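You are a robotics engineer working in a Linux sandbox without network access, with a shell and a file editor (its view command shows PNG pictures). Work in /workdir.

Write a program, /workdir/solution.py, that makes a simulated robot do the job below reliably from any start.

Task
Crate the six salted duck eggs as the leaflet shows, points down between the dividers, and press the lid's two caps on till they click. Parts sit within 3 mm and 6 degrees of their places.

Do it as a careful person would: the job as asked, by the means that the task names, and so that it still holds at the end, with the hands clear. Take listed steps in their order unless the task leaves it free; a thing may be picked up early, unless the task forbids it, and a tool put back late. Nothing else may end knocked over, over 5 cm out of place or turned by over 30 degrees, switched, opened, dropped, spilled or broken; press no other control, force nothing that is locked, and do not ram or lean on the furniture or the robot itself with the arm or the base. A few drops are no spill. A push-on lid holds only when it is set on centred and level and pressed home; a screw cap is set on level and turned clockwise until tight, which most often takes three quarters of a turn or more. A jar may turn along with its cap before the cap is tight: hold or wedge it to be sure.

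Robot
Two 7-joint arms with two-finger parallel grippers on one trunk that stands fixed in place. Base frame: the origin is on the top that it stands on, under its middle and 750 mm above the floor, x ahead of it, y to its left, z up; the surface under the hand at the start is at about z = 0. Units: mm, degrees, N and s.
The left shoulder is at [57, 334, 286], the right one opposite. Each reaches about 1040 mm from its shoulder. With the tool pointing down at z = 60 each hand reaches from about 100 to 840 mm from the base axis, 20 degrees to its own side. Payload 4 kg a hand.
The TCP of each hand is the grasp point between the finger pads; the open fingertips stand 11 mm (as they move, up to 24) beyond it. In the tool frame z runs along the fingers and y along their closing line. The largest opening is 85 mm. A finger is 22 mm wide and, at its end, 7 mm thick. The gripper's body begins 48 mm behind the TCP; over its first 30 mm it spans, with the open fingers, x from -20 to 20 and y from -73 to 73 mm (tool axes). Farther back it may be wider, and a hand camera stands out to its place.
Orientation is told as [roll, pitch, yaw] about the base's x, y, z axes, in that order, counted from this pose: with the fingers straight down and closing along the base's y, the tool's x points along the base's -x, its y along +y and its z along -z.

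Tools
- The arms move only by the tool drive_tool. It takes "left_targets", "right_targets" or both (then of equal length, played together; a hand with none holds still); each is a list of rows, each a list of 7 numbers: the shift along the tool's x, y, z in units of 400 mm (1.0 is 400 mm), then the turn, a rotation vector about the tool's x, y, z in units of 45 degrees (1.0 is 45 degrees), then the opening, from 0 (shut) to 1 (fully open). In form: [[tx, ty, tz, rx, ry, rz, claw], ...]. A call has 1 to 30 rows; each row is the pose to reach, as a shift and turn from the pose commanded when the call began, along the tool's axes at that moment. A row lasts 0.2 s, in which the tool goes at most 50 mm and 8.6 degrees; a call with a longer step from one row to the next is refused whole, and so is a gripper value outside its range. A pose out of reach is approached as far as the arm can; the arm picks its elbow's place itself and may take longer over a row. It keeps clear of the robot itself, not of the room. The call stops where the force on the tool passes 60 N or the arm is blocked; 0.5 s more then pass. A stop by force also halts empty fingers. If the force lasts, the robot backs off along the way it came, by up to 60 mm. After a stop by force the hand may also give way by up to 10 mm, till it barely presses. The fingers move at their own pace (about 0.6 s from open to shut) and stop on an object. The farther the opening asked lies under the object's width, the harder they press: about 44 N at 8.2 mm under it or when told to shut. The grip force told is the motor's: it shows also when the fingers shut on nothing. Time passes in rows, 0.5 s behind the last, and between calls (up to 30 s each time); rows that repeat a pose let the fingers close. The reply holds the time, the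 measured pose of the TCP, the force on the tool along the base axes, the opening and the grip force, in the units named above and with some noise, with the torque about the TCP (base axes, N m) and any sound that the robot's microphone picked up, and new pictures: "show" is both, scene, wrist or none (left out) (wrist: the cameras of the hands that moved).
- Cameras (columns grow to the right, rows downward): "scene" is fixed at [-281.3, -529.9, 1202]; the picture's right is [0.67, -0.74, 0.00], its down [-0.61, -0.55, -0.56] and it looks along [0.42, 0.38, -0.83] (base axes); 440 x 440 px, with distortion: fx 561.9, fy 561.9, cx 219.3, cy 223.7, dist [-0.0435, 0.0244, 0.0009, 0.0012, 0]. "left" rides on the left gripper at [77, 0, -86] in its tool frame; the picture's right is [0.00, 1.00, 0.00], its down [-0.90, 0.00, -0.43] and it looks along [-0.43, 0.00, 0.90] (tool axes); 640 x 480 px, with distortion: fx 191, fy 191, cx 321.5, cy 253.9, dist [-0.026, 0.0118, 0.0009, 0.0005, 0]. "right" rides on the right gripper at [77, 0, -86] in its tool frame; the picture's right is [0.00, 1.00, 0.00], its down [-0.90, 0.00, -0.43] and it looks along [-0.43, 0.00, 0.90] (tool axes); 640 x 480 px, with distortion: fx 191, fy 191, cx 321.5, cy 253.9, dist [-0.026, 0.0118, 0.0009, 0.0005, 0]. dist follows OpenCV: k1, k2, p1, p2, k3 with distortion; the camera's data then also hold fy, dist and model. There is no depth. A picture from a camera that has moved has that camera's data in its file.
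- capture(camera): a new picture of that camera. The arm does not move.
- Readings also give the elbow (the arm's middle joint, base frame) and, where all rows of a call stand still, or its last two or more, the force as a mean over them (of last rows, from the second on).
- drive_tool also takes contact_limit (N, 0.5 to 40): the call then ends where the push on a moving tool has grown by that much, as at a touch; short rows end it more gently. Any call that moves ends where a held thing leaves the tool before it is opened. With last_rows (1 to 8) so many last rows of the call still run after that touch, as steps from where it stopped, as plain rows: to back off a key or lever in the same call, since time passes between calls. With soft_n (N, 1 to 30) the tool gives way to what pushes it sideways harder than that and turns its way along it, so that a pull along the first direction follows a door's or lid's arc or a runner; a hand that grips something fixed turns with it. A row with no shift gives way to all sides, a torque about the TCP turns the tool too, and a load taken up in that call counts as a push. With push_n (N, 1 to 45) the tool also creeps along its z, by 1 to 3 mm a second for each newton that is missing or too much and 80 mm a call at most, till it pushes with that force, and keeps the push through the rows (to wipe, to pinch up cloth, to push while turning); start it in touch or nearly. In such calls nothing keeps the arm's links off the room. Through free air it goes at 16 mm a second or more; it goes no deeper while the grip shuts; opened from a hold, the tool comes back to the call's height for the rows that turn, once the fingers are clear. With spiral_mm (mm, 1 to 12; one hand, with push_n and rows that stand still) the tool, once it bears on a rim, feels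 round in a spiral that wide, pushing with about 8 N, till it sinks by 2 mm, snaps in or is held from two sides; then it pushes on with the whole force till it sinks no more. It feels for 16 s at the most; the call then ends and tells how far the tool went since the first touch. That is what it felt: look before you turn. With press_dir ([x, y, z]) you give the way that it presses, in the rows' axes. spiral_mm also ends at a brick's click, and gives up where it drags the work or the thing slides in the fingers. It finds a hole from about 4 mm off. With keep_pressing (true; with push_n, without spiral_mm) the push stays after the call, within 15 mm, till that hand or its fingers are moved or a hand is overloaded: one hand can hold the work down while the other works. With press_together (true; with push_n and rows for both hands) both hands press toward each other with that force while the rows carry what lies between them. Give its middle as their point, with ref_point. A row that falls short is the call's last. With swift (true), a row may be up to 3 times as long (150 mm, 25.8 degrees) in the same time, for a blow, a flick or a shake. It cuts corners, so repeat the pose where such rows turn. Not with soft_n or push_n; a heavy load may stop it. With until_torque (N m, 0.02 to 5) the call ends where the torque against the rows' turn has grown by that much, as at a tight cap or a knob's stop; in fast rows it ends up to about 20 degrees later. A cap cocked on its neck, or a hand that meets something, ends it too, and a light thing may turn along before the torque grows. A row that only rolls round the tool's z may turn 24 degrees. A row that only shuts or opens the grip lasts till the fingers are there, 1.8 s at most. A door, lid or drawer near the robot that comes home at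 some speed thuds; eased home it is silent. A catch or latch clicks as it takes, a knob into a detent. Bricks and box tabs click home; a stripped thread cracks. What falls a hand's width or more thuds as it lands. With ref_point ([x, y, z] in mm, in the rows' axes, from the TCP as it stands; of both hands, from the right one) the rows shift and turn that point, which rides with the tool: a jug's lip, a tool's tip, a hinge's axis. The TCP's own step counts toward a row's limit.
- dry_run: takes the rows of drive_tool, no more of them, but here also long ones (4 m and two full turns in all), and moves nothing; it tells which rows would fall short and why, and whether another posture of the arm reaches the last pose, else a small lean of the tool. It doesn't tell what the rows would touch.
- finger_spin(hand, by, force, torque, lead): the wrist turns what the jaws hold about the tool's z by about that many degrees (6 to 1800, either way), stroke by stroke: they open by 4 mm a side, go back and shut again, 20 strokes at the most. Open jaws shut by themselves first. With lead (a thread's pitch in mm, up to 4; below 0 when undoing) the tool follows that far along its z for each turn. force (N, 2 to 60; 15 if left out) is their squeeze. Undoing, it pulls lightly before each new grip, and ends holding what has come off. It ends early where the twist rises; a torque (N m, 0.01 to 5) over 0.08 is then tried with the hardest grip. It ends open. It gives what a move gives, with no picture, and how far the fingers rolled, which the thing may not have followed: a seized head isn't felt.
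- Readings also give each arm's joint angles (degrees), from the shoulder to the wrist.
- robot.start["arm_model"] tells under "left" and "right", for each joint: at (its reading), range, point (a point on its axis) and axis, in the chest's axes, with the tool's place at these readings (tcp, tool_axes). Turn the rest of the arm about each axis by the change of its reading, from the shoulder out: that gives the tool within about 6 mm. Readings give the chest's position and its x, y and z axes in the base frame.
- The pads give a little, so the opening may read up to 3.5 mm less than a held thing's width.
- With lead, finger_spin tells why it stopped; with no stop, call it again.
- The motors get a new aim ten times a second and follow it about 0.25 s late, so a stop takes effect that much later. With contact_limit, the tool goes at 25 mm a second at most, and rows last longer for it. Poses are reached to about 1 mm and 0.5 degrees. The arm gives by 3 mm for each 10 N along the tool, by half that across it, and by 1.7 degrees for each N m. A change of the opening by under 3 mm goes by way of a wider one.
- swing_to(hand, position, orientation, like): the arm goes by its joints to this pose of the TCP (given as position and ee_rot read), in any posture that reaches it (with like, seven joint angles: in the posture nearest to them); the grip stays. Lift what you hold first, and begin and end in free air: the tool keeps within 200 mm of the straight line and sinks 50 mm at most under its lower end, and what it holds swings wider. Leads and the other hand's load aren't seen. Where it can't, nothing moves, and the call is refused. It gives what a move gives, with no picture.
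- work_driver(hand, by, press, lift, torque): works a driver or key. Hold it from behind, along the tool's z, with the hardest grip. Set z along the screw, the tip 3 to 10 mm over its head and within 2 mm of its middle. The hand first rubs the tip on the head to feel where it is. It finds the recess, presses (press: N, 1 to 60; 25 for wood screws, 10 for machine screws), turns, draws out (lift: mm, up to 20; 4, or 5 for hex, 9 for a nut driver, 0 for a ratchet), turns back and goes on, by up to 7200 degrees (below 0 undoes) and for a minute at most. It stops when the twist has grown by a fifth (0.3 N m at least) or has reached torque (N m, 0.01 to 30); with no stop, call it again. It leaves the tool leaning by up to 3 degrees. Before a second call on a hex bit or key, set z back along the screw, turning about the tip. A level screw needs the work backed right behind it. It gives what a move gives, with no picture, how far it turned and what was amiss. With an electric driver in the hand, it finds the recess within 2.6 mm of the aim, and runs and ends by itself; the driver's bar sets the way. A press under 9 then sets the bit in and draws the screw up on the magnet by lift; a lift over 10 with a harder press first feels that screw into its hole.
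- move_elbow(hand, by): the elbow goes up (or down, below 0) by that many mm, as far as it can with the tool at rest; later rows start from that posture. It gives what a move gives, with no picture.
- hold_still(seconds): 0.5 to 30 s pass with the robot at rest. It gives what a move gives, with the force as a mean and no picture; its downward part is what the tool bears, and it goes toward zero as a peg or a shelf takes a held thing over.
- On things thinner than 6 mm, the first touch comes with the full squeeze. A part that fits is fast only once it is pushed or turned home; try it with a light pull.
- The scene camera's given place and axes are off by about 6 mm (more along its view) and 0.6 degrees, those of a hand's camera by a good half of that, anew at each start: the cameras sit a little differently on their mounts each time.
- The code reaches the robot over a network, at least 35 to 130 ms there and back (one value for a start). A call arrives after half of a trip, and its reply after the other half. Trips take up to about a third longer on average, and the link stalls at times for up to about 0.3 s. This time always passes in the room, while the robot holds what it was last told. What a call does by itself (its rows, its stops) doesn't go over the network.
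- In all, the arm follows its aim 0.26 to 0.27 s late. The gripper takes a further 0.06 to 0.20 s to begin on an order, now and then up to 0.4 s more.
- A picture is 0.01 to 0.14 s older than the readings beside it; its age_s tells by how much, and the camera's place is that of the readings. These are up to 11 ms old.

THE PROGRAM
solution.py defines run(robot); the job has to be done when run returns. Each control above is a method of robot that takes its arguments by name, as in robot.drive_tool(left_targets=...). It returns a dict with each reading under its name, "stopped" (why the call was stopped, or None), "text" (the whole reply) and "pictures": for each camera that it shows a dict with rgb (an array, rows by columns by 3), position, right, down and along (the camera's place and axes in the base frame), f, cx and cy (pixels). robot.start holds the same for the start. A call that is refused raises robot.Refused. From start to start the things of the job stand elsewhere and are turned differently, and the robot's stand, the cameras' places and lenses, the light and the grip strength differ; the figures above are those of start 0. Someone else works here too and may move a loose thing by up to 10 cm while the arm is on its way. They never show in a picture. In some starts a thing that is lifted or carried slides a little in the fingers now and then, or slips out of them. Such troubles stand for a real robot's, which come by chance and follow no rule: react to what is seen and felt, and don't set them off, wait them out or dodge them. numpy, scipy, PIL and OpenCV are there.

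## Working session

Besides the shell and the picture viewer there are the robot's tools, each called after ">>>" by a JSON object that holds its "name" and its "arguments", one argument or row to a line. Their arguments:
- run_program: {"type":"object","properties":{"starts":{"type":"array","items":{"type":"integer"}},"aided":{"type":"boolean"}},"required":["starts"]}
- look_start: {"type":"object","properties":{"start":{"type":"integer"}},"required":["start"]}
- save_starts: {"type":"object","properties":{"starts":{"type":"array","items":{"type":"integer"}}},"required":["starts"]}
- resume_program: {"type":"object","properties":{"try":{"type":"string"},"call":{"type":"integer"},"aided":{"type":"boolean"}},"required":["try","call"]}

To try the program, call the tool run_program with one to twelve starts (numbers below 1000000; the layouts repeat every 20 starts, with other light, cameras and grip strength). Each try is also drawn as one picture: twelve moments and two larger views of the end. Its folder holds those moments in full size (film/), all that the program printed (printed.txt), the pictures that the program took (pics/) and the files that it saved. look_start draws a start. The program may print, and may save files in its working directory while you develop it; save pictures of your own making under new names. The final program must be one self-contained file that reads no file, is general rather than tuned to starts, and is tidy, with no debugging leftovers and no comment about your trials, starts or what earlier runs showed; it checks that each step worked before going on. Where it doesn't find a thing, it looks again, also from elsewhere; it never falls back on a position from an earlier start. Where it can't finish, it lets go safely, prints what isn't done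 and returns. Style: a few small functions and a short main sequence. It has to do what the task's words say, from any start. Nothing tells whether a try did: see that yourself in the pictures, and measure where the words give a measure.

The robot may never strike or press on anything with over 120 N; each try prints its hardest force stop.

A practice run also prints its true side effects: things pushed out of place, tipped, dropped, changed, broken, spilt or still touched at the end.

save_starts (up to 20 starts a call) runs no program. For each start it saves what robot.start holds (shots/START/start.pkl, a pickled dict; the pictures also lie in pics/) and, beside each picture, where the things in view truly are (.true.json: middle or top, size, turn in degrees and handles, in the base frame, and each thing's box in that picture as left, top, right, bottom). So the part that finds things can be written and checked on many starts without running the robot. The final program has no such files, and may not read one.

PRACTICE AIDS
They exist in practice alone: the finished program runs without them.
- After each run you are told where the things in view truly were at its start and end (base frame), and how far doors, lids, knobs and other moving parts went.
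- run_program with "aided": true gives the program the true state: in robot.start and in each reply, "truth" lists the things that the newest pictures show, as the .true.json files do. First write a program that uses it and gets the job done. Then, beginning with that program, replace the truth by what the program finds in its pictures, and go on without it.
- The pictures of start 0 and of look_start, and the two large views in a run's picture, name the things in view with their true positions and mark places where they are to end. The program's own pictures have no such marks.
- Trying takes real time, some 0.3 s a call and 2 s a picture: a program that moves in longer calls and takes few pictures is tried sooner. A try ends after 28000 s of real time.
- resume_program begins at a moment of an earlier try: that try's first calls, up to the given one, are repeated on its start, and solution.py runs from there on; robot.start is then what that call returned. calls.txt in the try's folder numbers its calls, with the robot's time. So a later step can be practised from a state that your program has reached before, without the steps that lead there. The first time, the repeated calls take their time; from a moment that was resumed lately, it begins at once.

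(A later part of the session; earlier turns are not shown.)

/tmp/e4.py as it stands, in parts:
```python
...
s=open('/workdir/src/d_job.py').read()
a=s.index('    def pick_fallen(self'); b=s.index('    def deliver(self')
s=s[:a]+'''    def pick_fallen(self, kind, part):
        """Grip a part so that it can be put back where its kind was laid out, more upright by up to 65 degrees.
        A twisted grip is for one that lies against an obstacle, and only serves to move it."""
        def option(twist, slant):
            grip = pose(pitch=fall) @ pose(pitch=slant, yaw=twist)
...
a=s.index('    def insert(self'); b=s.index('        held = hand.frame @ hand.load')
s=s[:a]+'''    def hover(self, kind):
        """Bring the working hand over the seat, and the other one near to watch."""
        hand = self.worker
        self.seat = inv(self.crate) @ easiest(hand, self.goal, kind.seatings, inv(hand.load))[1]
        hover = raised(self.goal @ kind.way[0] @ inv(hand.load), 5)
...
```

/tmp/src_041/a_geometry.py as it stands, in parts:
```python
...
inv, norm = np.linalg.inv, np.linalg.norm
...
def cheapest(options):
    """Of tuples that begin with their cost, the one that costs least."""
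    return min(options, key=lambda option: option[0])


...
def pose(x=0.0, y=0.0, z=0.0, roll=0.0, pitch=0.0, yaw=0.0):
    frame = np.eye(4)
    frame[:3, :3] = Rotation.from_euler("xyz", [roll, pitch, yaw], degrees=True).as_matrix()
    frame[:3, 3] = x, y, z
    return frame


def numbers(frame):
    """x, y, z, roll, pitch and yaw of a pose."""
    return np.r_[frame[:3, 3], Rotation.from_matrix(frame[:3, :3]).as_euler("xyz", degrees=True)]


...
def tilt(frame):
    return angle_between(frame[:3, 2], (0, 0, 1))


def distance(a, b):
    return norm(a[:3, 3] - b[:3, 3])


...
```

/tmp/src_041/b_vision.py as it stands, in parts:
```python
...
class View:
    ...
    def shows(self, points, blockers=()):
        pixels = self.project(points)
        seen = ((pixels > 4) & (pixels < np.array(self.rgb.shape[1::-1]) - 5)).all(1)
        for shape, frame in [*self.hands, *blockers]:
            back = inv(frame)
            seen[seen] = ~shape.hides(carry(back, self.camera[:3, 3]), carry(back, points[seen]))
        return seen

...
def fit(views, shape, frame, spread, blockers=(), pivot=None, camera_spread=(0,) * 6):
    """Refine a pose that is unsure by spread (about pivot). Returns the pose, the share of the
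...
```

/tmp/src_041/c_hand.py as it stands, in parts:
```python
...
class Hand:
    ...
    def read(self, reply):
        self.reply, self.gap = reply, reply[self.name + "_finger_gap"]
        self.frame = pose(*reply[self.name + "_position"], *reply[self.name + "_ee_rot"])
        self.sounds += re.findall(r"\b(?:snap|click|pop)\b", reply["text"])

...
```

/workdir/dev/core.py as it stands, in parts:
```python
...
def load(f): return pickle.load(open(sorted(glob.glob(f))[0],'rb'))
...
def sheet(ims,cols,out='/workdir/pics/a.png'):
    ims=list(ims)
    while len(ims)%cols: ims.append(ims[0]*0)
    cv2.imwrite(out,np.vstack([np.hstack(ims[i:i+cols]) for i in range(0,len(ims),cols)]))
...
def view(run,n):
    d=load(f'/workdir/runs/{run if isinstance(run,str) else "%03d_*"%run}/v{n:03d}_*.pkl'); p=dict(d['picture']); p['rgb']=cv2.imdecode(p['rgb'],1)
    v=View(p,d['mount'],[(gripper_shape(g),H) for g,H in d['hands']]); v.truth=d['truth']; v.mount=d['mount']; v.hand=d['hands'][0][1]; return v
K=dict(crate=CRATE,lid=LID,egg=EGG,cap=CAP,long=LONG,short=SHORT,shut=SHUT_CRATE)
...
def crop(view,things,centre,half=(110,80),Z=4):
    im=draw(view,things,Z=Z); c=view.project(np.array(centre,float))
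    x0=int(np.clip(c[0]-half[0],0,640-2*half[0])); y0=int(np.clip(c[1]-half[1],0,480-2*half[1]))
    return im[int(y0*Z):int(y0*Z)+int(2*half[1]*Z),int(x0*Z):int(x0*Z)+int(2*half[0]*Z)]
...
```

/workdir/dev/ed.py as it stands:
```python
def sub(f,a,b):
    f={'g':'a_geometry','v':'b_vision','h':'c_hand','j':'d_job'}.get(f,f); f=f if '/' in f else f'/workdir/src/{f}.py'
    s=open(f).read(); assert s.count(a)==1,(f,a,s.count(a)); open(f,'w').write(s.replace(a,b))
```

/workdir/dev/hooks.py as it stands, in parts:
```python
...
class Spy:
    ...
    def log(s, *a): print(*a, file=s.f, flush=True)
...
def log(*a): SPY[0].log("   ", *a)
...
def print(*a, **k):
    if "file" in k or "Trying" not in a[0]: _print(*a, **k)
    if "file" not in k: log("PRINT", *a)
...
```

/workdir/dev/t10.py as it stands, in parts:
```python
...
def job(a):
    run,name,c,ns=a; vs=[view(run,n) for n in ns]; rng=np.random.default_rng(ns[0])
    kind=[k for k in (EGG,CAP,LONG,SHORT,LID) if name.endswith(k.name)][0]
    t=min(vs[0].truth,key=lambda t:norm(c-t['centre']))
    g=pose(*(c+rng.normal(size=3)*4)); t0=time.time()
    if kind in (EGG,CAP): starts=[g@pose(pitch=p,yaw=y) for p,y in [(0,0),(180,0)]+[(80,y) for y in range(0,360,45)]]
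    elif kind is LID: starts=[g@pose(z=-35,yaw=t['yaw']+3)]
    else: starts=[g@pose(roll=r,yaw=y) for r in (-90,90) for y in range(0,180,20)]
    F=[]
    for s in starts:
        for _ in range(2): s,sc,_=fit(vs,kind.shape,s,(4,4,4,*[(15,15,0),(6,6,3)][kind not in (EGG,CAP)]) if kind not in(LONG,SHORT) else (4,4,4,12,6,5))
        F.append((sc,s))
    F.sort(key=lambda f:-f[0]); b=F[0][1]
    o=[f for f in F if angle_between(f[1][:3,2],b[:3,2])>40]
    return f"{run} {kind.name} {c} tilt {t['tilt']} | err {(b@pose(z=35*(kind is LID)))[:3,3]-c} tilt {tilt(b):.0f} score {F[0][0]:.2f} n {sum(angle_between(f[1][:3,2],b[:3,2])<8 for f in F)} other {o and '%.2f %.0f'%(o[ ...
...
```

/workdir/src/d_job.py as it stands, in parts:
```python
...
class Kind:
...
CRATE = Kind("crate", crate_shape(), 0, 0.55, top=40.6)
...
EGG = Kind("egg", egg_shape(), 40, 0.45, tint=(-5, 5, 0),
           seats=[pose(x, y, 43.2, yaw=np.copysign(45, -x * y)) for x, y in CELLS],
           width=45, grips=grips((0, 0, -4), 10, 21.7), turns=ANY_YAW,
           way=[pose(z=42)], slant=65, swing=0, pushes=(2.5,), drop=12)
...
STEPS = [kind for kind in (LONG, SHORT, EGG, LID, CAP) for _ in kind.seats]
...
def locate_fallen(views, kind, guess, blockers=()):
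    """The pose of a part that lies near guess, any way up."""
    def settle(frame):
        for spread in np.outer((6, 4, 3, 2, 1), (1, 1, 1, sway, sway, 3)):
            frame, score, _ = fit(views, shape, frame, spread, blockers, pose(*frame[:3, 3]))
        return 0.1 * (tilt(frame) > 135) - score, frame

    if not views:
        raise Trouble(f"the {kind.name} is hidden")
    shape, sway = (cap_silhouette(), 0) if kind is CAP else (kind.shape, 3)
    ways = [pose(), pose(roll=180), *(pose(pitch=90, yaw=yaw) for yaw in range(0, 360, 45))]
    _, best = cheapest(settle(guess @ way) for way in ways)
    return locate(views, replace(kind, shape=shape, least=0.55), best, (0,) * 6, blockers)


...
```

View /tmp/pv.png

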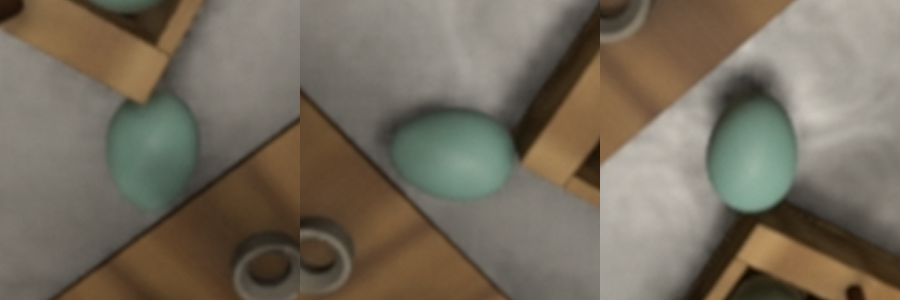

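```bash
cd /workdir && nproc && cat > dev/exset.py <<'EOF'
exec(open('/workdir/dev/core.py').read())
S=[];seen=set()
for f in sorted(glob.glob('/workdir/runs/0[34]*_*/log.txt')):
    run=f.split('/')[3]
    if int(run[:3])<35: continue
    caps=[];C=None;k=-1;at=[];prev=''
    for l in open(f):
        if '=====' in l: k+=1
        if m:=re.match(r'(\d+) capture',l): caps.append(int(m.group(1)))
        m=re.match(r'\s+fit (\d) \[(.*?)\] \[(.*)\] d \[(.*)\]',l)
        if m:
            F=list(map(float,m.group(3).split()))
            if m.group(1) in '23' and m.group(2).startswith('220 130'): C=F
            if m.group(1)=='3' and m.group(2)[:2] in('45','23') and ('fit 3' not in prev):
                guess=pose(*F)@inv(pose(*map(float,m.group(4).split())))
                kind='egg' if m.group(2)[:2]=='45' else 'cap'
                try: v=view(run,caps[-1])
                except Exception: prev=l; continue
                if v.truth and C:
                    T=[t for n in caps[-3:] for t in view(run,n).truth if t['name'].endswith(kind)][::-1]
                    t=min(T,key=lambda t:norm(guess[:2,3]-t['centre'][:2])) if T else None
                    key=(run,tuple(t['centre']) if t else None,tuple((guess[:2,3]//15).tolist()))
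                    if key not in seen:
                        seen.add(key); S.append(dict(run=run,caps=caps[-3:],guess=guess,kind=kind,t=t,C=C,at=list(at)))
        if 'RESULT' in l and k<len(STEPS) and C:
            at=at[:k]+[int(np.argmin([distance(pose(*C)@s,pose(*F)) for s in STEPS[k].seats]))]
        if 'TRUE' not in l: prev=l
pickle.dump(S,open('/workdir/dev/exset.pkl','wb')); print(len(S))
import collections; print(collections.Counter((s['kind'],s['t'] and s['t']['tilt']>15, s['t'] and norm(s['guess'][:3,3]-s['t']['centre'])>30) for s in S))
EOF
time python3 -W ignore dev/exset.py
```

```text
2
156
Counter({('egg', False, np.False_): 55, ('egg', True, np.False_): 42, ('cap', False, np.False_): 23, ('cap', True, np.False_): 21, ('cap', False, np.True_): 6, ('egg', True, np.True_): 5, ('cap', True, np.True_): 4})
real	0m20.067s
user	0m19.098s
sys	0m0.911s
```

```bash
cd /workdir && X='fit 3|220 130|fit 1' W=170 dev/L 041_start108 190 200 | grep -v 'TRUE.* 4[34]\.0' | head -12;  grep -h 'TRUE.*leaflet' runs/041_start108/log.txt runs/041_start118/log.txt; grep 'MOVED' runs/041_start118/log.txt | tail -4; grep -m2 'would meet' runs/041_start108/log.txt | cut -c1-330;  grep -n -m12 -B3 'egg is not where' runs/041_start108/log.txt | grep -v capture | cut -c1-150 | head -12
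```

```text
190 drive l 345.1  [352.0, 87.1, 172.9] [-0.2, 0.0, 149.2] F [-0.3, -0.5, -0.4] g 57.2 0.0
      TRUE salted duck egg (268.0, 234.0, 40.0) 0 0 
      TRUE salted duck egg (523.0, 131.0, 25.0) 111 0 MOVED@190
      TRUE egg crate leaflet (638.0, 13.0, 133.0) 0 -90.0 
    PRINT Trying again: egg dropped at row 5
191 drive l 347.3  [299.4, 37.5, 231.8] [0.3, -11.9, 179.9] F [-0.2, -0.6, 0.3] g 57.2 0.1
      TRUE salted duck egg (523.0, 142.0, 23.0) 96 0 MOVED@191
193 drive l 353.1  [359.6, 42.6, 150.4] [-0.2, 0.0, 42.0] F [-0.6, 0.1, 0.1] g 85.4 0.1
195 drive l 356.4  [315.8, 43.6, 149.9] [0.2, -0.2, 131.9] F [0.9, 0.2, 0.2] g 85.4 0.0
197 drive l 360.1  [314.9, 1.9, 150.6] [0.1, -0.2, -138.1] F [-0.6, 0.3, 0.1] g 85.4 0.1
199 drive l 363.7  [299.1, 292.5, 231.8] [0.1, -12.1, -179.8] F [0.7, -0.3, -0.9] g 85.4 0.0
      TRUE egg crate leaflet (637.0, 13.0, 133.0) 0 -90.0 
      TRUE egg crate leaflet (638.0, 13.0, 133.0) 0 -90.0 
      TRUE egg crate leaflet (646.0, 9.0, 133.0) 0 -90.0 
      TRUE salted duck egg (389.0, 124.0, 23.0) 91 0 MOVED@410
      TRUE salted duck egg (396.0, 201.0, 32.0) 63 0 MOVED@481
      TRUE salted duck egg (401.0, 137.0, 23.0) 92 0 MOVED@526
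      TRUE salted duck egg (532.0, 57.0, 22.0) 91 0 MOVED@527
426 drive l 767.5  [66.9, 45.8, 159.3] [-0.1, -0.6, 18.9] F [-0.6, 0.2, -0.2] g 84.8 0.0 j [47, 15, -49, 126, 18, 44, 52] left hand out of reach, approached as far as the arm can: row 23 (row 23: the arm would meet the robot's body; short by 3.0 mm and 2.0 degrees)
457 drive l 828.3  [66.0, 48.7, 159.4] [0.0, -0.8, 20.1] F [-0.5, 0.2, 0.2] g 85.2 0.2 j [63, 11, -30, 127, 9, 43, 60] left hand out of reach, approached as far as the arm can: row 23 (row 23: the arm would meet the robot's body; short by 5.0 mm and 3.0 degrees)
1145-375 drive l 674.3 {'contact_limit': 6} [516.1, 128.8, 106.3] [-0.1, 0.1, 150.0] F [0.5, 0.2, 0.0] g 65.1 0.0 j [14, 39, -15, 92, 12, 50, -4]
1147-    fit 1 [45 45 62] [519.7 137.   40.    0.    0.  150. ] d [ 1.5 -8.6  0.   0.   0.   0. ] score 0.26
1148:    PRINT Trying again: the egg is not where it was expected
--
1228-410 drive l 735.2 {'contact_limit': 6} [515.3, 129.2, 107.6] [-0.2, 0.0, 153.6] F [0.1, 0.5, 0.0] g 65.3 0.1 j [15, 38, -13, 92, 10, 50, -6]
1230-    fit 1 [45 45 62] [519.1 137.   40.    0.    0.  153.5] d [ 0.5 -8.5  0.   0.   0.   0. ] score 0.24
1231:    PRINT Trying again: the egg is not where it was expected
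--
1291-440 drive l 793.6 {'contact_limit': 6} [514.5, 128.5, 106.5] [0.1, -0.1, 149.9] F [0.1, 0.1, 0.5] g 65.2 0.0 j [8, 40, -24, 91, 20, 52, -10]
1293-    fit 1 [45 45 62] [523.6 135.2  40.    0.    0.  150. ] d [-3.3 -8.7  0.   0.   0.   0. ] score 0.32
1294:    PRINT Trying again: the egg is not where it was expected
--
```

```bash
cd /workdir && dev/P 41 107 | cut -c1-700; n=$(grep -m1 'would meet the other' runs/041_start107/log.txt | cut -d' ' -f1); J='s/zzz//' X='fit 3|220 130|fit 1|TRUE' W=290 dev/L 041_start107 $((n-8)) $((n+4)) | sed -E 's/F \[[^]]*\]//; s/hand out of reach, approached as far as the arm can//'
```

```text
107: @344 cap dropped at row 9; @396 cap dropped at row 7; @435 no cap seen; @457 pf cap [257 -97  -5] t90/90 e109 cap not ex; @457 cap not expected; @491 no cap seen x3; @586 <other>; @586 right hand stopped; @587 <other>; @587 right hand stopped; @588 <other>; @588 right hand stopped; @589 <other>; @589 right hand stopped; @590 <other>; @590 right hand stopped; @591 <other>; @591 Stopped: right hand stopped.; @592 <other>; @592 right hand stopped; @593 <other>; @593 right hand stopped; ...; @597 The hands are not clear: right hand stopped; @597 FINAL 0/0 1/0 1/0 1/1 1/1 0/0 1/1 1/3 1/1 0/0 1/0 26/90
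579 drive l 1113.5  [246.2, 537.9, 200.1] [0.1, 0.1, 179.9]  g 10.4 0.0 j [-31, 4, 18, 124, -1, 51, 51]
580 drive r 1119.2  [242.1, 231.7, 150.1] [-0.1, 0.0, 164.5]  g 85.3 0.1 j [69, 45, -4, 67, 3, 67, -89]
582 drive r 1122.7  [223.7, 260.9, 150.1] [0.2, 0.1, -105.7]  g 85.3 0.0 j [63, 51, -25, 59, 21, 72, -12]
584 drive r 1126.5  [192.6, 244.1, 150.3] [0.2, 0.0, -15.4]  g 85.3 0.0 j [57, 52, -44, 66, 35, 73, 65]
586 drive r 1133.0  [194.5, 242.8, 173.7] [0.2, 0.0, -15.6]  g 85.3 0.0 j [57, 51, -45, 64, 34, 76, 66] right : row 1 (row 1: the arm would meet the other arm; short by 16.0 mm and 0.0 degrees)
    PRINT Trying again: the right hand was stopped on its way
587 drive r 1133.9  [194.4, 242.8, 173.6] [0.2, 0.0, -15.6]  g 85.3 0.0 j [57, 51, -45, 64, 34, 76, 66] right : row 1 (row 1: the arm would meet the other arm; short by 28.0 mm and 0.0 degrees)
    PRINT Trying again: the right hand was stopped on its way
588 drive r 1134.7  [194.3, 242.8, 173.5] [0.2, 0.0, -15.6]  g 85.3 0.1 j [57, 51, -45, 64, 34, 76, 66] right : row 1 (row 1: the arm would meet the other arm; short by 26.0 mm and 0.0 degrees)
    PRINT Trying again: the right hand was stopped on its way
589 drive r 1135.6  [194.3, 242.8, 173.6] [0.2, 0.0, -15.6]  g 85.3 0.1 j [57, 51, -45, 64, 34, 76, 66] right : row 1 (row 1: the arm would meet the other arm; short by 28.0 mm and 0.0 degrees)
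    PRINT Trying again: the right hand was stopped on its way
590 drive r 1136.5  [194.3, 242.8, 173.6] [0.2, 0.0, -15.6]  g 85.3 0.0 j [57, 51, -45, 64, 34, 76, 66] right : row 1 (row 1: the arm would meet the other arm; short by 30.0 mm and 0.0 degrees)
```

```bash
cd /workdir && cat > dev/extest.py <<'EOF'
exec(open('/workdir/dev/core.py').read())
import multiprocessing as mp
S=pickle.load(open('/workdir/dev/exset.pkl','rb'))
def one(i):
    s=S[i]; kind=K[s['kind']]; C=pose(*s['C'])
    blockers=[(CRATE.shape,C)]+[(q.shape,C@q.seats[j]) for q,j in zip(STEPS,s['at'])]
    views=[view(s['run'],n) for n in s['caps']]; views=[v for v in views if v.shows(s['guess'][None,:3,3],blockers)]
    sc=[]; global locate
    def locate(views,kind,guess,spread,blockers=(),pivot=None):
        f,score,_=fit(views,kind.shape,guess,spread,blockers,pivot); sc.append(score); return f
    t0=time.time()
    try: f=locate_fallen(views,kind,s['guess'],blockers)
    except Trouble: return (i,None)
    t=s['t']; return (i,s['run'][:3]+s['run'][9:],s['caps'][0],s['kind'],len(views),t['centre'],t['tilt'],'g%.0f'%norm(s['guess'][:3,3]-t['centre']),round(norm(f[:3,3]-t['centre']),1),round(tilt(f)),round(sc[-1],2),round(time.time()-t0,1))
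idx=[i for i,s in enumerate(S) if s['t']['tilt']>15 or norm(s['guess'][:3,3]-s['t']['centre'])>30 or i%4==0]
with mp.Pool(2) as p: R=[r for r in p.map(one,idx,1) if r[1]]
pickle.dump(R,open('/tmp/extest.pkl','wb'))
good=lambda r: r[8]<3 and (abs(r[9]-r[6])<12 or r[3]=='cap' and abs(180-r[9]-r[6])<12)
for r in R:
    if not good(r) or r[10]<0.62: print(*r)
print(len(R),sum(map(good,R)),'time',np.mean([r[-1] for r in R]))
for k in('egg','cap'): print(k,np.percentile([r[10] for r in R if good(r) and r[3]==k],[0,10,50,100]))
EOF
export OMP_NUM_THREADS=1 OPENBLAS_NUM_THREADS=1; time python3 -W ignore dev/extest.py
```

```text
27 035117 336 egg 3 [157.0, 187.0, 22.0] 76 g17 0.3 76 0.55 4.2
28 035117 364 egg 3 [157.0, 187.0, 22.0] 76 g31 5.2 79 0.51 4.1
29 035117 402 egg 3 [157.0, 187.0, 22.0] 76 g27 6.0 70 0.51 4.3
55 035131 525 cap 3 [374.0, -314.0, 18.0] 180 g82 80.8 90 0.27 5.6
61 041101 232 egg 3 [234.0, 141.0, 23.0] 91 g31 5.9 70 0.47 4.2
68 041101 467 egg 3 [396.0, 85.0, 23.0] 91 g22 1.8 106 0.59 4.2
69 041101 490 egg 3 [396.0, 85.0, 23.0] 91 g39 17.4 65 0.24 4.2
81 041102 412 cap 3 [296.0, -82.0, 98.0] 0 g108 90.9 90 0.67 4.7
93 041106 402 egg 3 [479.0, 138.0, 22.0] 76 g31 5.0 168 0.45 4.3
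100 041107 405 cap 3 [261.0, 103.0, 98.0] 0 g135 149.8 90 0.21 4.9
101 041107 412 cap 3 [261.0, 103.0, 98.0] 0 g167 167.7 90 0.24 5.0
102 041107 450 cap 3 [293.0, -85.0, 97.0] 90 g101 109.5 90 0.56 4.0
103 041107 508 cap 3 [261.0, 103.0, 98.0] 0 g167 165.8 90 0.28 5.0
116 041110 399 cap 3 [457.0, -75.0, 11.0] 87 g21 35.4 90 0.27 4.7
137 041112 649 egg 3 [368.0, 75.0, 22.0] 91 g9 8.2 67 0.48 4.2
141 041115 459 cap 3 [249.0, 36.0, 97.0] 87 g152 162.5 90 0.13 4.6
142 041115 466 cap 3 [338.0, 140.0, 98.0] 0 g173 181.0 90 0.14 4.8
143 041115 494 cap 3 [338.0, 140.0, 98.0] 0 g183 181.7 0 0.13 4.9
144 041115 745 cap 3 [249.0, 36.0, 97.0] 87 g170 166.5 90 0.15 5.1
151 041118 427 egg 3 [389.0, 124.0, 23.0] 91 g31 2.1 123 0.54 4.5
99 80 time 4.444444444444445
egg [0.55 0.66 0.77 0.88]
cap [0.63 0.7  0.8  0.97]
real	3m44.726s
user	7m19.062s
sys	0m1.338s
```

```bash
cd /workdir && python3 - <<'EOF'
exec(open('dev/ed.py').read())
sub('j','''    _, best = cheapest(settle(guess @ way) for way in ways)
''','''    options = [settle(guess @ way) for way in ways]
    _, best = cheapest(options + [settle(frame @ pose(roll=180)) for _, frame in options])
''')
EOF
export OMP_NUM_THREADS=1 OPENBLAS_NUM_THREADS=1; sed -i 's/ or i%4==0\]/ or i%8==0]/' dev/extest.py; time python3 -W ignore dev/extest.py
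```

```text
27 035117 336 egg 3 [157.0, 187.0, 22.0] 76 g17 1.1 77 0.58 8.4
28 035117 364 egg 3 [157.0, 187.0, 22.0] 76 g31 5.2 79 0.51 8.0
29 035117 402 egg 3 [157.0, 187.0, 22.0] 76 g27 6.0 69 0.51 8.6
55 035131 525 cap 3 [374.0, -314.0, 18.0] 180 g82 88.5 90 0.32 11.3
61 041101 232 egg 3 [234.0, 141.0, 23.0] 91 g31 1.4 88 0.61 7.9
68 041101 467 egg 3 [396.0, 85.0, 23.0] 91 g22 1.8 106 0.59 8.0
69 041101 490 egg 3 [396.0, 85.0, 23.0] 91 g39 2.6 121 0.57 8.2
81 041102 412 cap 3 [296.0, -82.0, 98.0] 0 g108 94.2 90 0.7 9.5
100 041107 405 cap 3 [261.0, 103.0, 98.0] 0 g135 149.8 90 0.21 9.5
101 041107 412 cap 3 [261.0, 103.0, 98.0] 0 g167 167.7 90 0.24 9.4
102 041107 450 cap 3 [293.0, -85.0, 97.0] 90 g101 109.5 90 0.56 7.2
103 041107 508 cap 3 [261.0, 103.0, 98.0] 0 g167 175.6 90 0.29 9.6
116 041110 399 cap 3 [457.0, -75.0, 11.0] 87 g21 16.6 90 0.29 9.0
137 041112 649 egg 3 [368.0, 75.0, 22.0] 91 g9 8.2 67 0.48 8.1
141 041115 459 cap 3 [249.0, 36.0, 97.0] 87 g152 159.3 90 0.19 9.3
142 041115 466 cap 3 [338.0, 140.0, 98.0] 0 g173 181.0 90 0.14 9.1
143 041115 494 cap 3 [338.0, 140.0, 98.0] 0 g183 175.7 90 0.16 9.7
144 041115 745 cap 3 [249.0, 36.0, 97.0] 87 g170 169.9 90 0.16 9.8
151 041118 427 egg 3 [389.0, 124.0, 23.0] 91 g31 4.3 68 0.56 8.1
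89 72 time 8.578651685393258
egg [0.58 0.66 0.76 0.88]
cap [0.63 0.68 0.81 0.97]
real	6m25.385s
user	12m40.299s
sys	0m1.421s
```

```bash
cd /workdir && cat > /tmp/t1.py <<'EOF'
exec(open('/workdir/dev/core.py').read())
S=pickle.load(open('/workdir/dev/exset.pkl','rb')); ims=[]
for i in (137,68,151,28):
    s=S[i]; C=pose(*s['C']); blockers=[(CRATE.shape,C)]+[(q.shape,C@q.seats[j]) for q,j in zip(STEPS,s['at'])]
    views=[view(s['run'],n) for n in s['caps']]; t=s['t']
    r=[fit(views,EGG.shape,pose(*t['centre'],pitch=t['tilt'],yaw=y),(.5,.5,.5,1,1,3),blockers,pose(*t['centre']))[:2] for y in range(0,360,15)]
    f,sc=max(r,key=lambda a:a[1]); print(i,numbers(f),sc,np.round([a[1] for a in r],2))
    ims+=[crop(v,[(EGG.shape,f)],t['centre'],(36,36),4) for v in views]
sheet(ims,6,'/tmp/pv.png')
EOF
python3 -W ignore /tmp/t1.py
```

```text
137 [367.65  74.26  21.2  173.03  89.59  33.96] 0.4615407185511725 [0.26 0.34 0.35 0.42 0.34 0.34 0.34 0.27 0.12 0.1  0.07 0.13 0.31 0.34 0.46 0.46 0.43 0.38 0.35 0.29 0.14 0.11 0.08 0.14]
68 [396.28  85.09  22.14 178.87  89.11 -91.48] 0.6194795263217113 [0.18 0.14 0.17 0.26 0.58 0.61 0.62 0.62 0.35 0.21 0.16 0.16 0.14 0.13 0.17 0.27 0.36 0.43 0.49 0.46 0.41 0.37 0.15 0.18]
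151 [ 388.63  123.2    22.26 -178.     89.    -80.02] 0.620166281859891 [0.16 0.16 0.18 0.2  0.4  0.6  0.62 0.62 0.61 0.33 0.12 0.14 0.16 0.16 0.15 0.22 0.32 0.48 0.49 0.48 0.45 0.36 0.28 0.14]
28 [157.12 186.1   21.63   1.    76.85   7.24] 0.5717561561904801 [0.57 0.57 0.56 0.21 0.17 0.13 0.12 0.13 0.24 0.2  0.27 0.45 0.47 0.32 0.34 0.33 0.25 0.21 0.14 0.13 0.15 0.48 0.54 0.54]
```

View /tmp/pv.png

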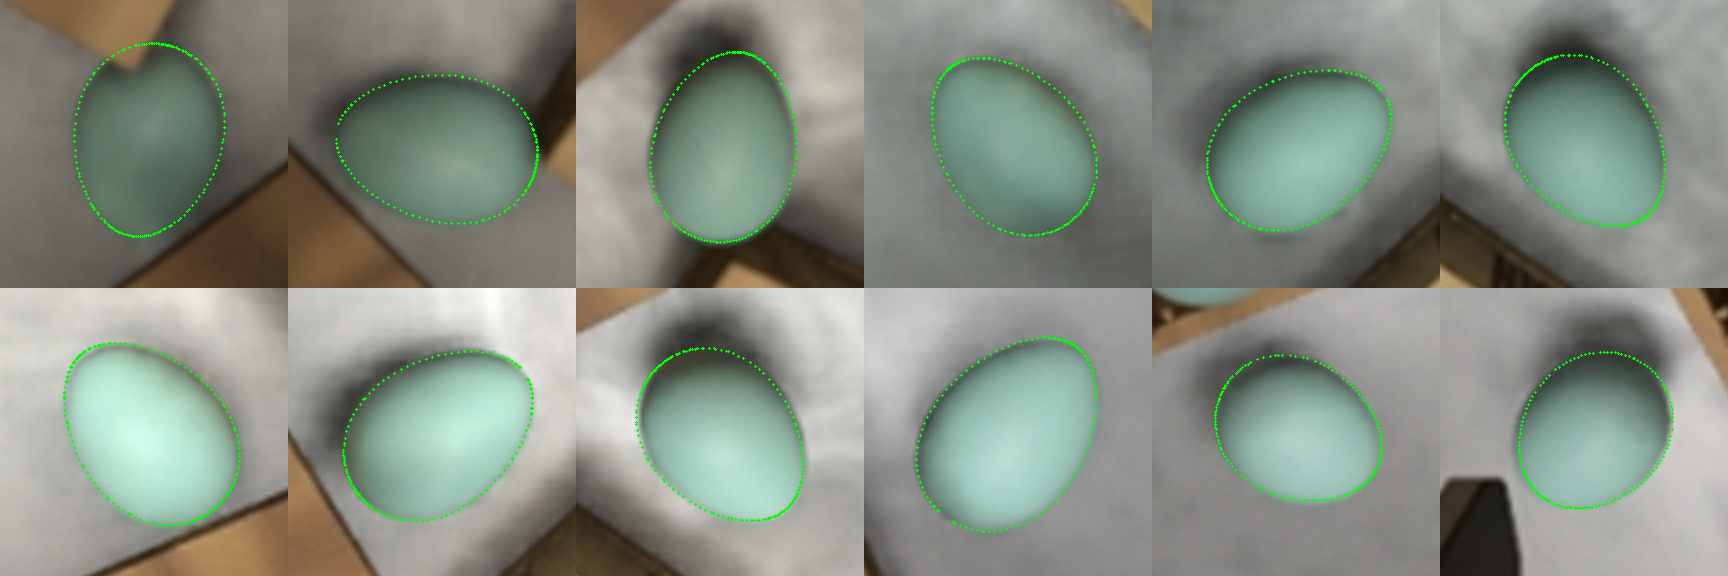

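```bash
cd /workdir && python3 - <<'EOF'
exec(open('dev/ed.py').read())
sub('j','''    options = [settle(guess @ way) for way in ways]
    _, best = cheapest(options + [settle(frame @ pose(roll=180)) for _, frame in options])
''','''    _, best = cheapest(settle(guess @ way) for way in ways)
''')
sub('dev/extest.py','''    sc=[]; global locate''','''    if len(sys.argv)>2:
        for v in views:
            g=v.vivid.mean(2,keepdims=True); v.vivid=(v.vivid-g)*float(sys.argv[2])+g*float(sys.argv[3])
    sc=[]; global locate''')
sub('dev/extest.py','''with mp.Pool''','''if len(sys.argv)>1 and sys.argv[1]!='-': idx=eval(sys.argv[1])
with mp.Pool''')
sub('dev/extest.py','''    if not good(r) or r[10]<0.62: print(*r)''','''    if not good(r) or r[10]<0.62: print(*(r if len(idx)>20 else (r[0],*r[6:11],'|')),end='\\n' if len(idx)>20 else ' ')''')
sub('dev/extest.py','''print(k,np.percentile([r[10] for r in R if good(r) and r[3]==k],''','''print(k,np.percentile([r[10] for r in R if good(r) and r[3]==k] or [0],''')
EOF
export OMP_NUM_THREADS=1 OPENBLAS_NUM_THREADS=1; for a in "2 1" "3 1" "3 0.4" "2 0.4" "4 0"; do echo "== $a"; python3 -W ignore dev/extest.py "[27,28,29,61,68,69,93,137,151,152]" $a | grep -v ^cap; done
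```

```text
== 2 1
28 76 g31 7.1 125 0.29 | 29 76 g27 5.6 71 0.53 | 61 91 g31 2.2 112 0.52 | 69 91 g39 51.0 94 0.24 | 93 76 g31 5.7 174 0.51 | 137 91 g9 0.5 86 0.58 | 151 91 g31 4.1 67 0.58 | 10 4 time 4.01
egg [0.58 0.61 0.71 0.89]
== 3 1
28 76 g31 40.5 25 0.24 | 61 91 g31 1.6 111 0.5 | 69 91 g39 15.1 64 0.26 | 93 76 g31 6.2 175 0.52 | 151 91 g31 6.2 56 0.54 | 10 5 time 4.000000000000001
egg [0.65 0.68 0.74 0.89]
== 3 0.4
28 76 g31 9.9 168 0.38 | 61 91 g31 1.6 87 0.47 | 69 91 g39 50.6 94 0.19 | 10 8 time 4.029999999999999
egg [0.47 0.59 0.7  0.87]
== 2 0.4
28 76 g31 8.5 168 0.4 | 61 91 g31 2.2 71 0.52 | 69 91 g39 39.5 111 0.2 | 151 91 g31 1.3 128 0.48 | 10 6 time 3.9300000000000006
egg [0.62 0.64 0.72 0.87]
== 4 0
61 91 g31 2.2 76 0.62 | 69 91 g39 18.8 47 0.33 | 151 91 g31 0.9 118 0.48 | 10 7 time 3.8400000000000007
egg [0.64 0.65 0.73 0.85]
```

```bash
cd /workdir && python3 - <<'EOF'
exec(open('dev/ed.py').read())
sub('j','''    _, best = cheapest(settle(guess @ way) for way in ways)
''','''    for _ in range(2):
        _, guess = cheapest(settle(pose(*guess[:3, 3], yaw=numbers(guess)[5]) @ way) for way in ways)
    best = guess
''')
EOF
export OMP_NUM_THREADS=1 OPENBLAS_NUM_THREADS=1; for a in "1 1" "3 1" "3 0.5" "4 0.5" "5 0.7"; do echo "== $a"; python3 -W ignore dev/extest.py "[27,28,29,61,68,69,93,137,151,152]" $a | grep -v ^cap; done
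```

```text
== 1 1
27 76 g17 1.0 78 0.56 | 28 76 g31 1.1 79 0.59 | 29 76 g27 1.1 76 0.59 | 69 91 g39 5.8 98 0.48 | 137 91 g9 2.8 106 0.49 | 10 8 time 7.83
egg [0.56 0.58 0.62 0.84]
== 3 1
28 76 g31 41.5 132 0.24 | 10 9 time 7.95
egg [0.65 0.68 0.73 0.89]
== 3 0.5
61 91 g31 2.1 75 0.6 | 69 91 g39 51.9 71 0.2 | 93 76 g31 5.3 106 0.51 | 10 7 time 8.32
egg [0.66 0.67 0.73 0.88]
== 4 0.5
61 91 g31 2.1 75 0.62 | 69 91 g39 47.9 111 0.22 | 10 8 time 7.9799999999999995
egg [0.64 0.67 0.76 0.88]
== 5 0.7
28 76 g31 42.8 132 0.23 | 61 91 g31 2.1 75 0.62 | 69 91 g39 52.1 68 0.22 | 10 7 time 7.970000000000001
egg [0.66 0.68 0.74 0.88]
```

```bash
cd /workdir && export OMP_NUM_THREADS=1 OPENBLAS_NUM_THREADS=1; time python3 -W ignore dev/extest.py - 3 1
```

```text
20 035113 514 cap 3 [225.0, -184.0, 19.0] 90 g14 2.8 90 0.54 8.8
22 035113 550 cap 1 [269.0, -49.0, 10.0] 180 g5 5.4 0 0.85 2.6
23 035113 640 cap 1 [269.0, -49.0, 10.0] 180 g4 5.2 0 0.86 3.2
28 035117 364 egg 3 [157.0, 187.0, 22.0] 76 g31 41.5 132 0.24 7.5
33 035117 668 cap 3 [289.0, -267.0, 19.0] 87 g12 3.0 90 0.65 9.7
54 035131 516 cap 3 [293.0, -307.0, 18.0] 180 g1 2.3 0 0.61 11.3
55 035131 525 cap 3 [374.0, -314.0, 18.0] 180 g82 79.7 90 0.41 11.8
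81 041102 412 cap 3 [296.0, -82.0, 98.0] 0 g108 87.2 90 0.76 7.8
83 041104 415 cap 3 [256.0, -151.0, 11.0] 87 g18 1.6 90 0.51 9.1
84 041104 421 cap 3 [256.0, -151.0, 11.0] 87 g4 11.0 0 0.58 9.6
100 041107 405 cap 3 [261.0, 103.0, 98.0] 0 g135 137.0 90 0.31 9.6
101 041107 412 cap 3 [261.0, 103.0, 98.0] 0 g167 183.5 90 0.32 9.9
102 041107 450 cap 3 [293.0, -85.0, 97.0] 90 g101 100.5 90 0.56 8.4
103 041107 508 cap 3 [261.0, 103.0, 98.0] 0 g167 174.4 90 0.37 10.0
116 041110 399 cap 3 [457.0, -75.0, 11.0] 87 g21 35.6 90 0.27 9.7
139 041115 405 cap 3 [328.0, -197.0, 19.0] 87 g13 12.0 0 0.51 8.7
141 041115 459 cap 3 [249.0, 36.0, 97.0] 87 g152 176.1 90 0.15 8.9
142 041115 466 cap 3 [338.0, 140.0, 98.0] 0 g173 185.2 90 0.13 9.0
143 041115 494 cap 3 [338.0, 140.0, 98.0] 0 g183 175.1 0 0.15 9.4
144 041115 745 cap 3 [249.0, 36.0, 97.0] 87 g170 162.6 90 0.13 9.0
89 72 time 8.507865168539325
egg [0.65 0.72 0.82 0.91]
cap [0.51 0.58 0.7  0.91]
real	6m23.870s
user	12m31.400s
sys	0m1.550s
```

```bash
cd /workdir && for f in runs/0[34]*_*/log.txt; do awk -v f=$f '/fit 3 \[(169|111|2[12][0-9] 129)/{last=$0;next} last!=""{print f, last; last=""}' $f; done | cut -c1-150 | head -20
```

```text
runs/031_start46/log.txt     fit 3 [220 129  73] [ 352.  -262.8    5.4    0.2   -2.3  -91.4] d [ 0.  0.  0. -0.  0.  0.] score 0.42
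runs/031_start46/log.txt     fit 3 [220 129  73] [ 377.7 -242.     4.9   -0.6   -2.4  -91.3] d [-0.  0. -0. -0.  0. -0.] score 0.34
runs/031_start46/log.txt     fit 3 [220 129  73] [ 352.3 -241.8    4.4   -0.    -2.3  -91.4] d [-0.  0.  0.  0.  0. -0.] score 0.74
runs/031_start46/log.txt     fit 3 [220 129  73] [ 367.5 -304.9    8.1    0.1   -0.1  -87.2] d [-0. -0.  0. -0.  0. -0.] score 0.74
runs/032_start44/log.txt     fit 3 [220 129  73] [ 378.2 -258.8   25.5   39.3   86.5   29.6] d [ 0.  0.  0.  0.  0. -0.] score 0.36
runs/032_start44/log.txt     fit 3 [220 129  73] [ 413.5 -221.9   16.8  171.     8.3  -99.4] d [ 0.  0. -0.  0.  0.  0.] score 0.28
runs/032_start44/log.txt     fit 3 [220 129  73] [ 383.5 -217.9   25.4   -0.1    9.1  -99.2] d [0. 0. 0. 0. 0. 0.] score 0.63
runs/032_start44/log.txt     fit 3 [220 129  73] [ 419.8 -320.6    8.1   -0.2   -0.1  -97. ] d [-0.  0. -0. -0.  0. -0.] score 0.66
runs/033_start111/log.txt     fit 3 [111   4  35] [ 186.5 -304.2   27.4   -0.8   -0.3   92.2] d [-0.  0. -0. -0.  0.  0.] score 0.59
runs/034_start113/log.txt     fit 3 [111   4  35] [ 292.6  -40.4   40.1 -158.6   -0.6    5.8] d [-0. -0. -0.  0.  0. -0.] score 0.29
runs/034_start113/log.txt     fit 3 [111   4  35] [272.7 -34.3  27.4 -88.3  72.2  97.7] d [-0.  0.  0. -0.  0. -0.] score 0.25
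runs/035_start130/log.txt     fit 3 [111   4  35] [ 159.5 -363.8   28.    -0.8    0.4   82.6] d [ 0.  0. -0. -0.  0.  0.] score 0.61
runs/035_start130/log.txt     fit 3 [111   4  35] [ 372.5 -357.5   33.2  179.1    1.3   84.5] d [-0. -0.  0.  0.  0.  0.] score 0.36
runs/035_start130/log.txt     fit 3 [111   4  35] [ 366.8 -344.4   24.8 -103.8   72.4   69.1] d [ 0.  0.  0. -0.  0.  0.] score 0.36
runs/035_start130/log.txt     fit 3 [111   4  35] [ 374.1 -345.6   27.7 -136.7   89.4  -52.4] d [-0.  0.  0.  0.  0. -0.] score 0.36
runs/035_start130/log.txt     fit 3 [111   4  35] [ 358.3 -295.2   36.1   -9.9    2.6   83. ] d [ 0.  0.  0. -0.  0. -0.] score 0.39
runs/035_start130/log.txt     fit 3 [111   4  35] [ 358.5 -276.    16.8   -8.1    0.4   82.9] d [ 0.  0.  0. -0.  0.  0.] score 0.43
runs/035_start130/log.txt     fit 3 [111   4  35] [ 367.6 -335.2   28.5   13.9   -0.7   83.1] d [ 0. -0.  0.  0.  0. -0.] score 0.32
runs/035_start130/log.txt     fit 3 [111   4  35] [ 375.9 -336.7   36.1    0.9   -1.4   82.7] d [-0.  0.  0. -0.  0.  0.] score 0.41
runs/035_start130/log.txt     fit 3 [111   4  35] [ 373.2 -347.8   33.4   -0.     1.9   84.9] d [-0. -0. -0.  0.  0. -0.] score 0.38
```

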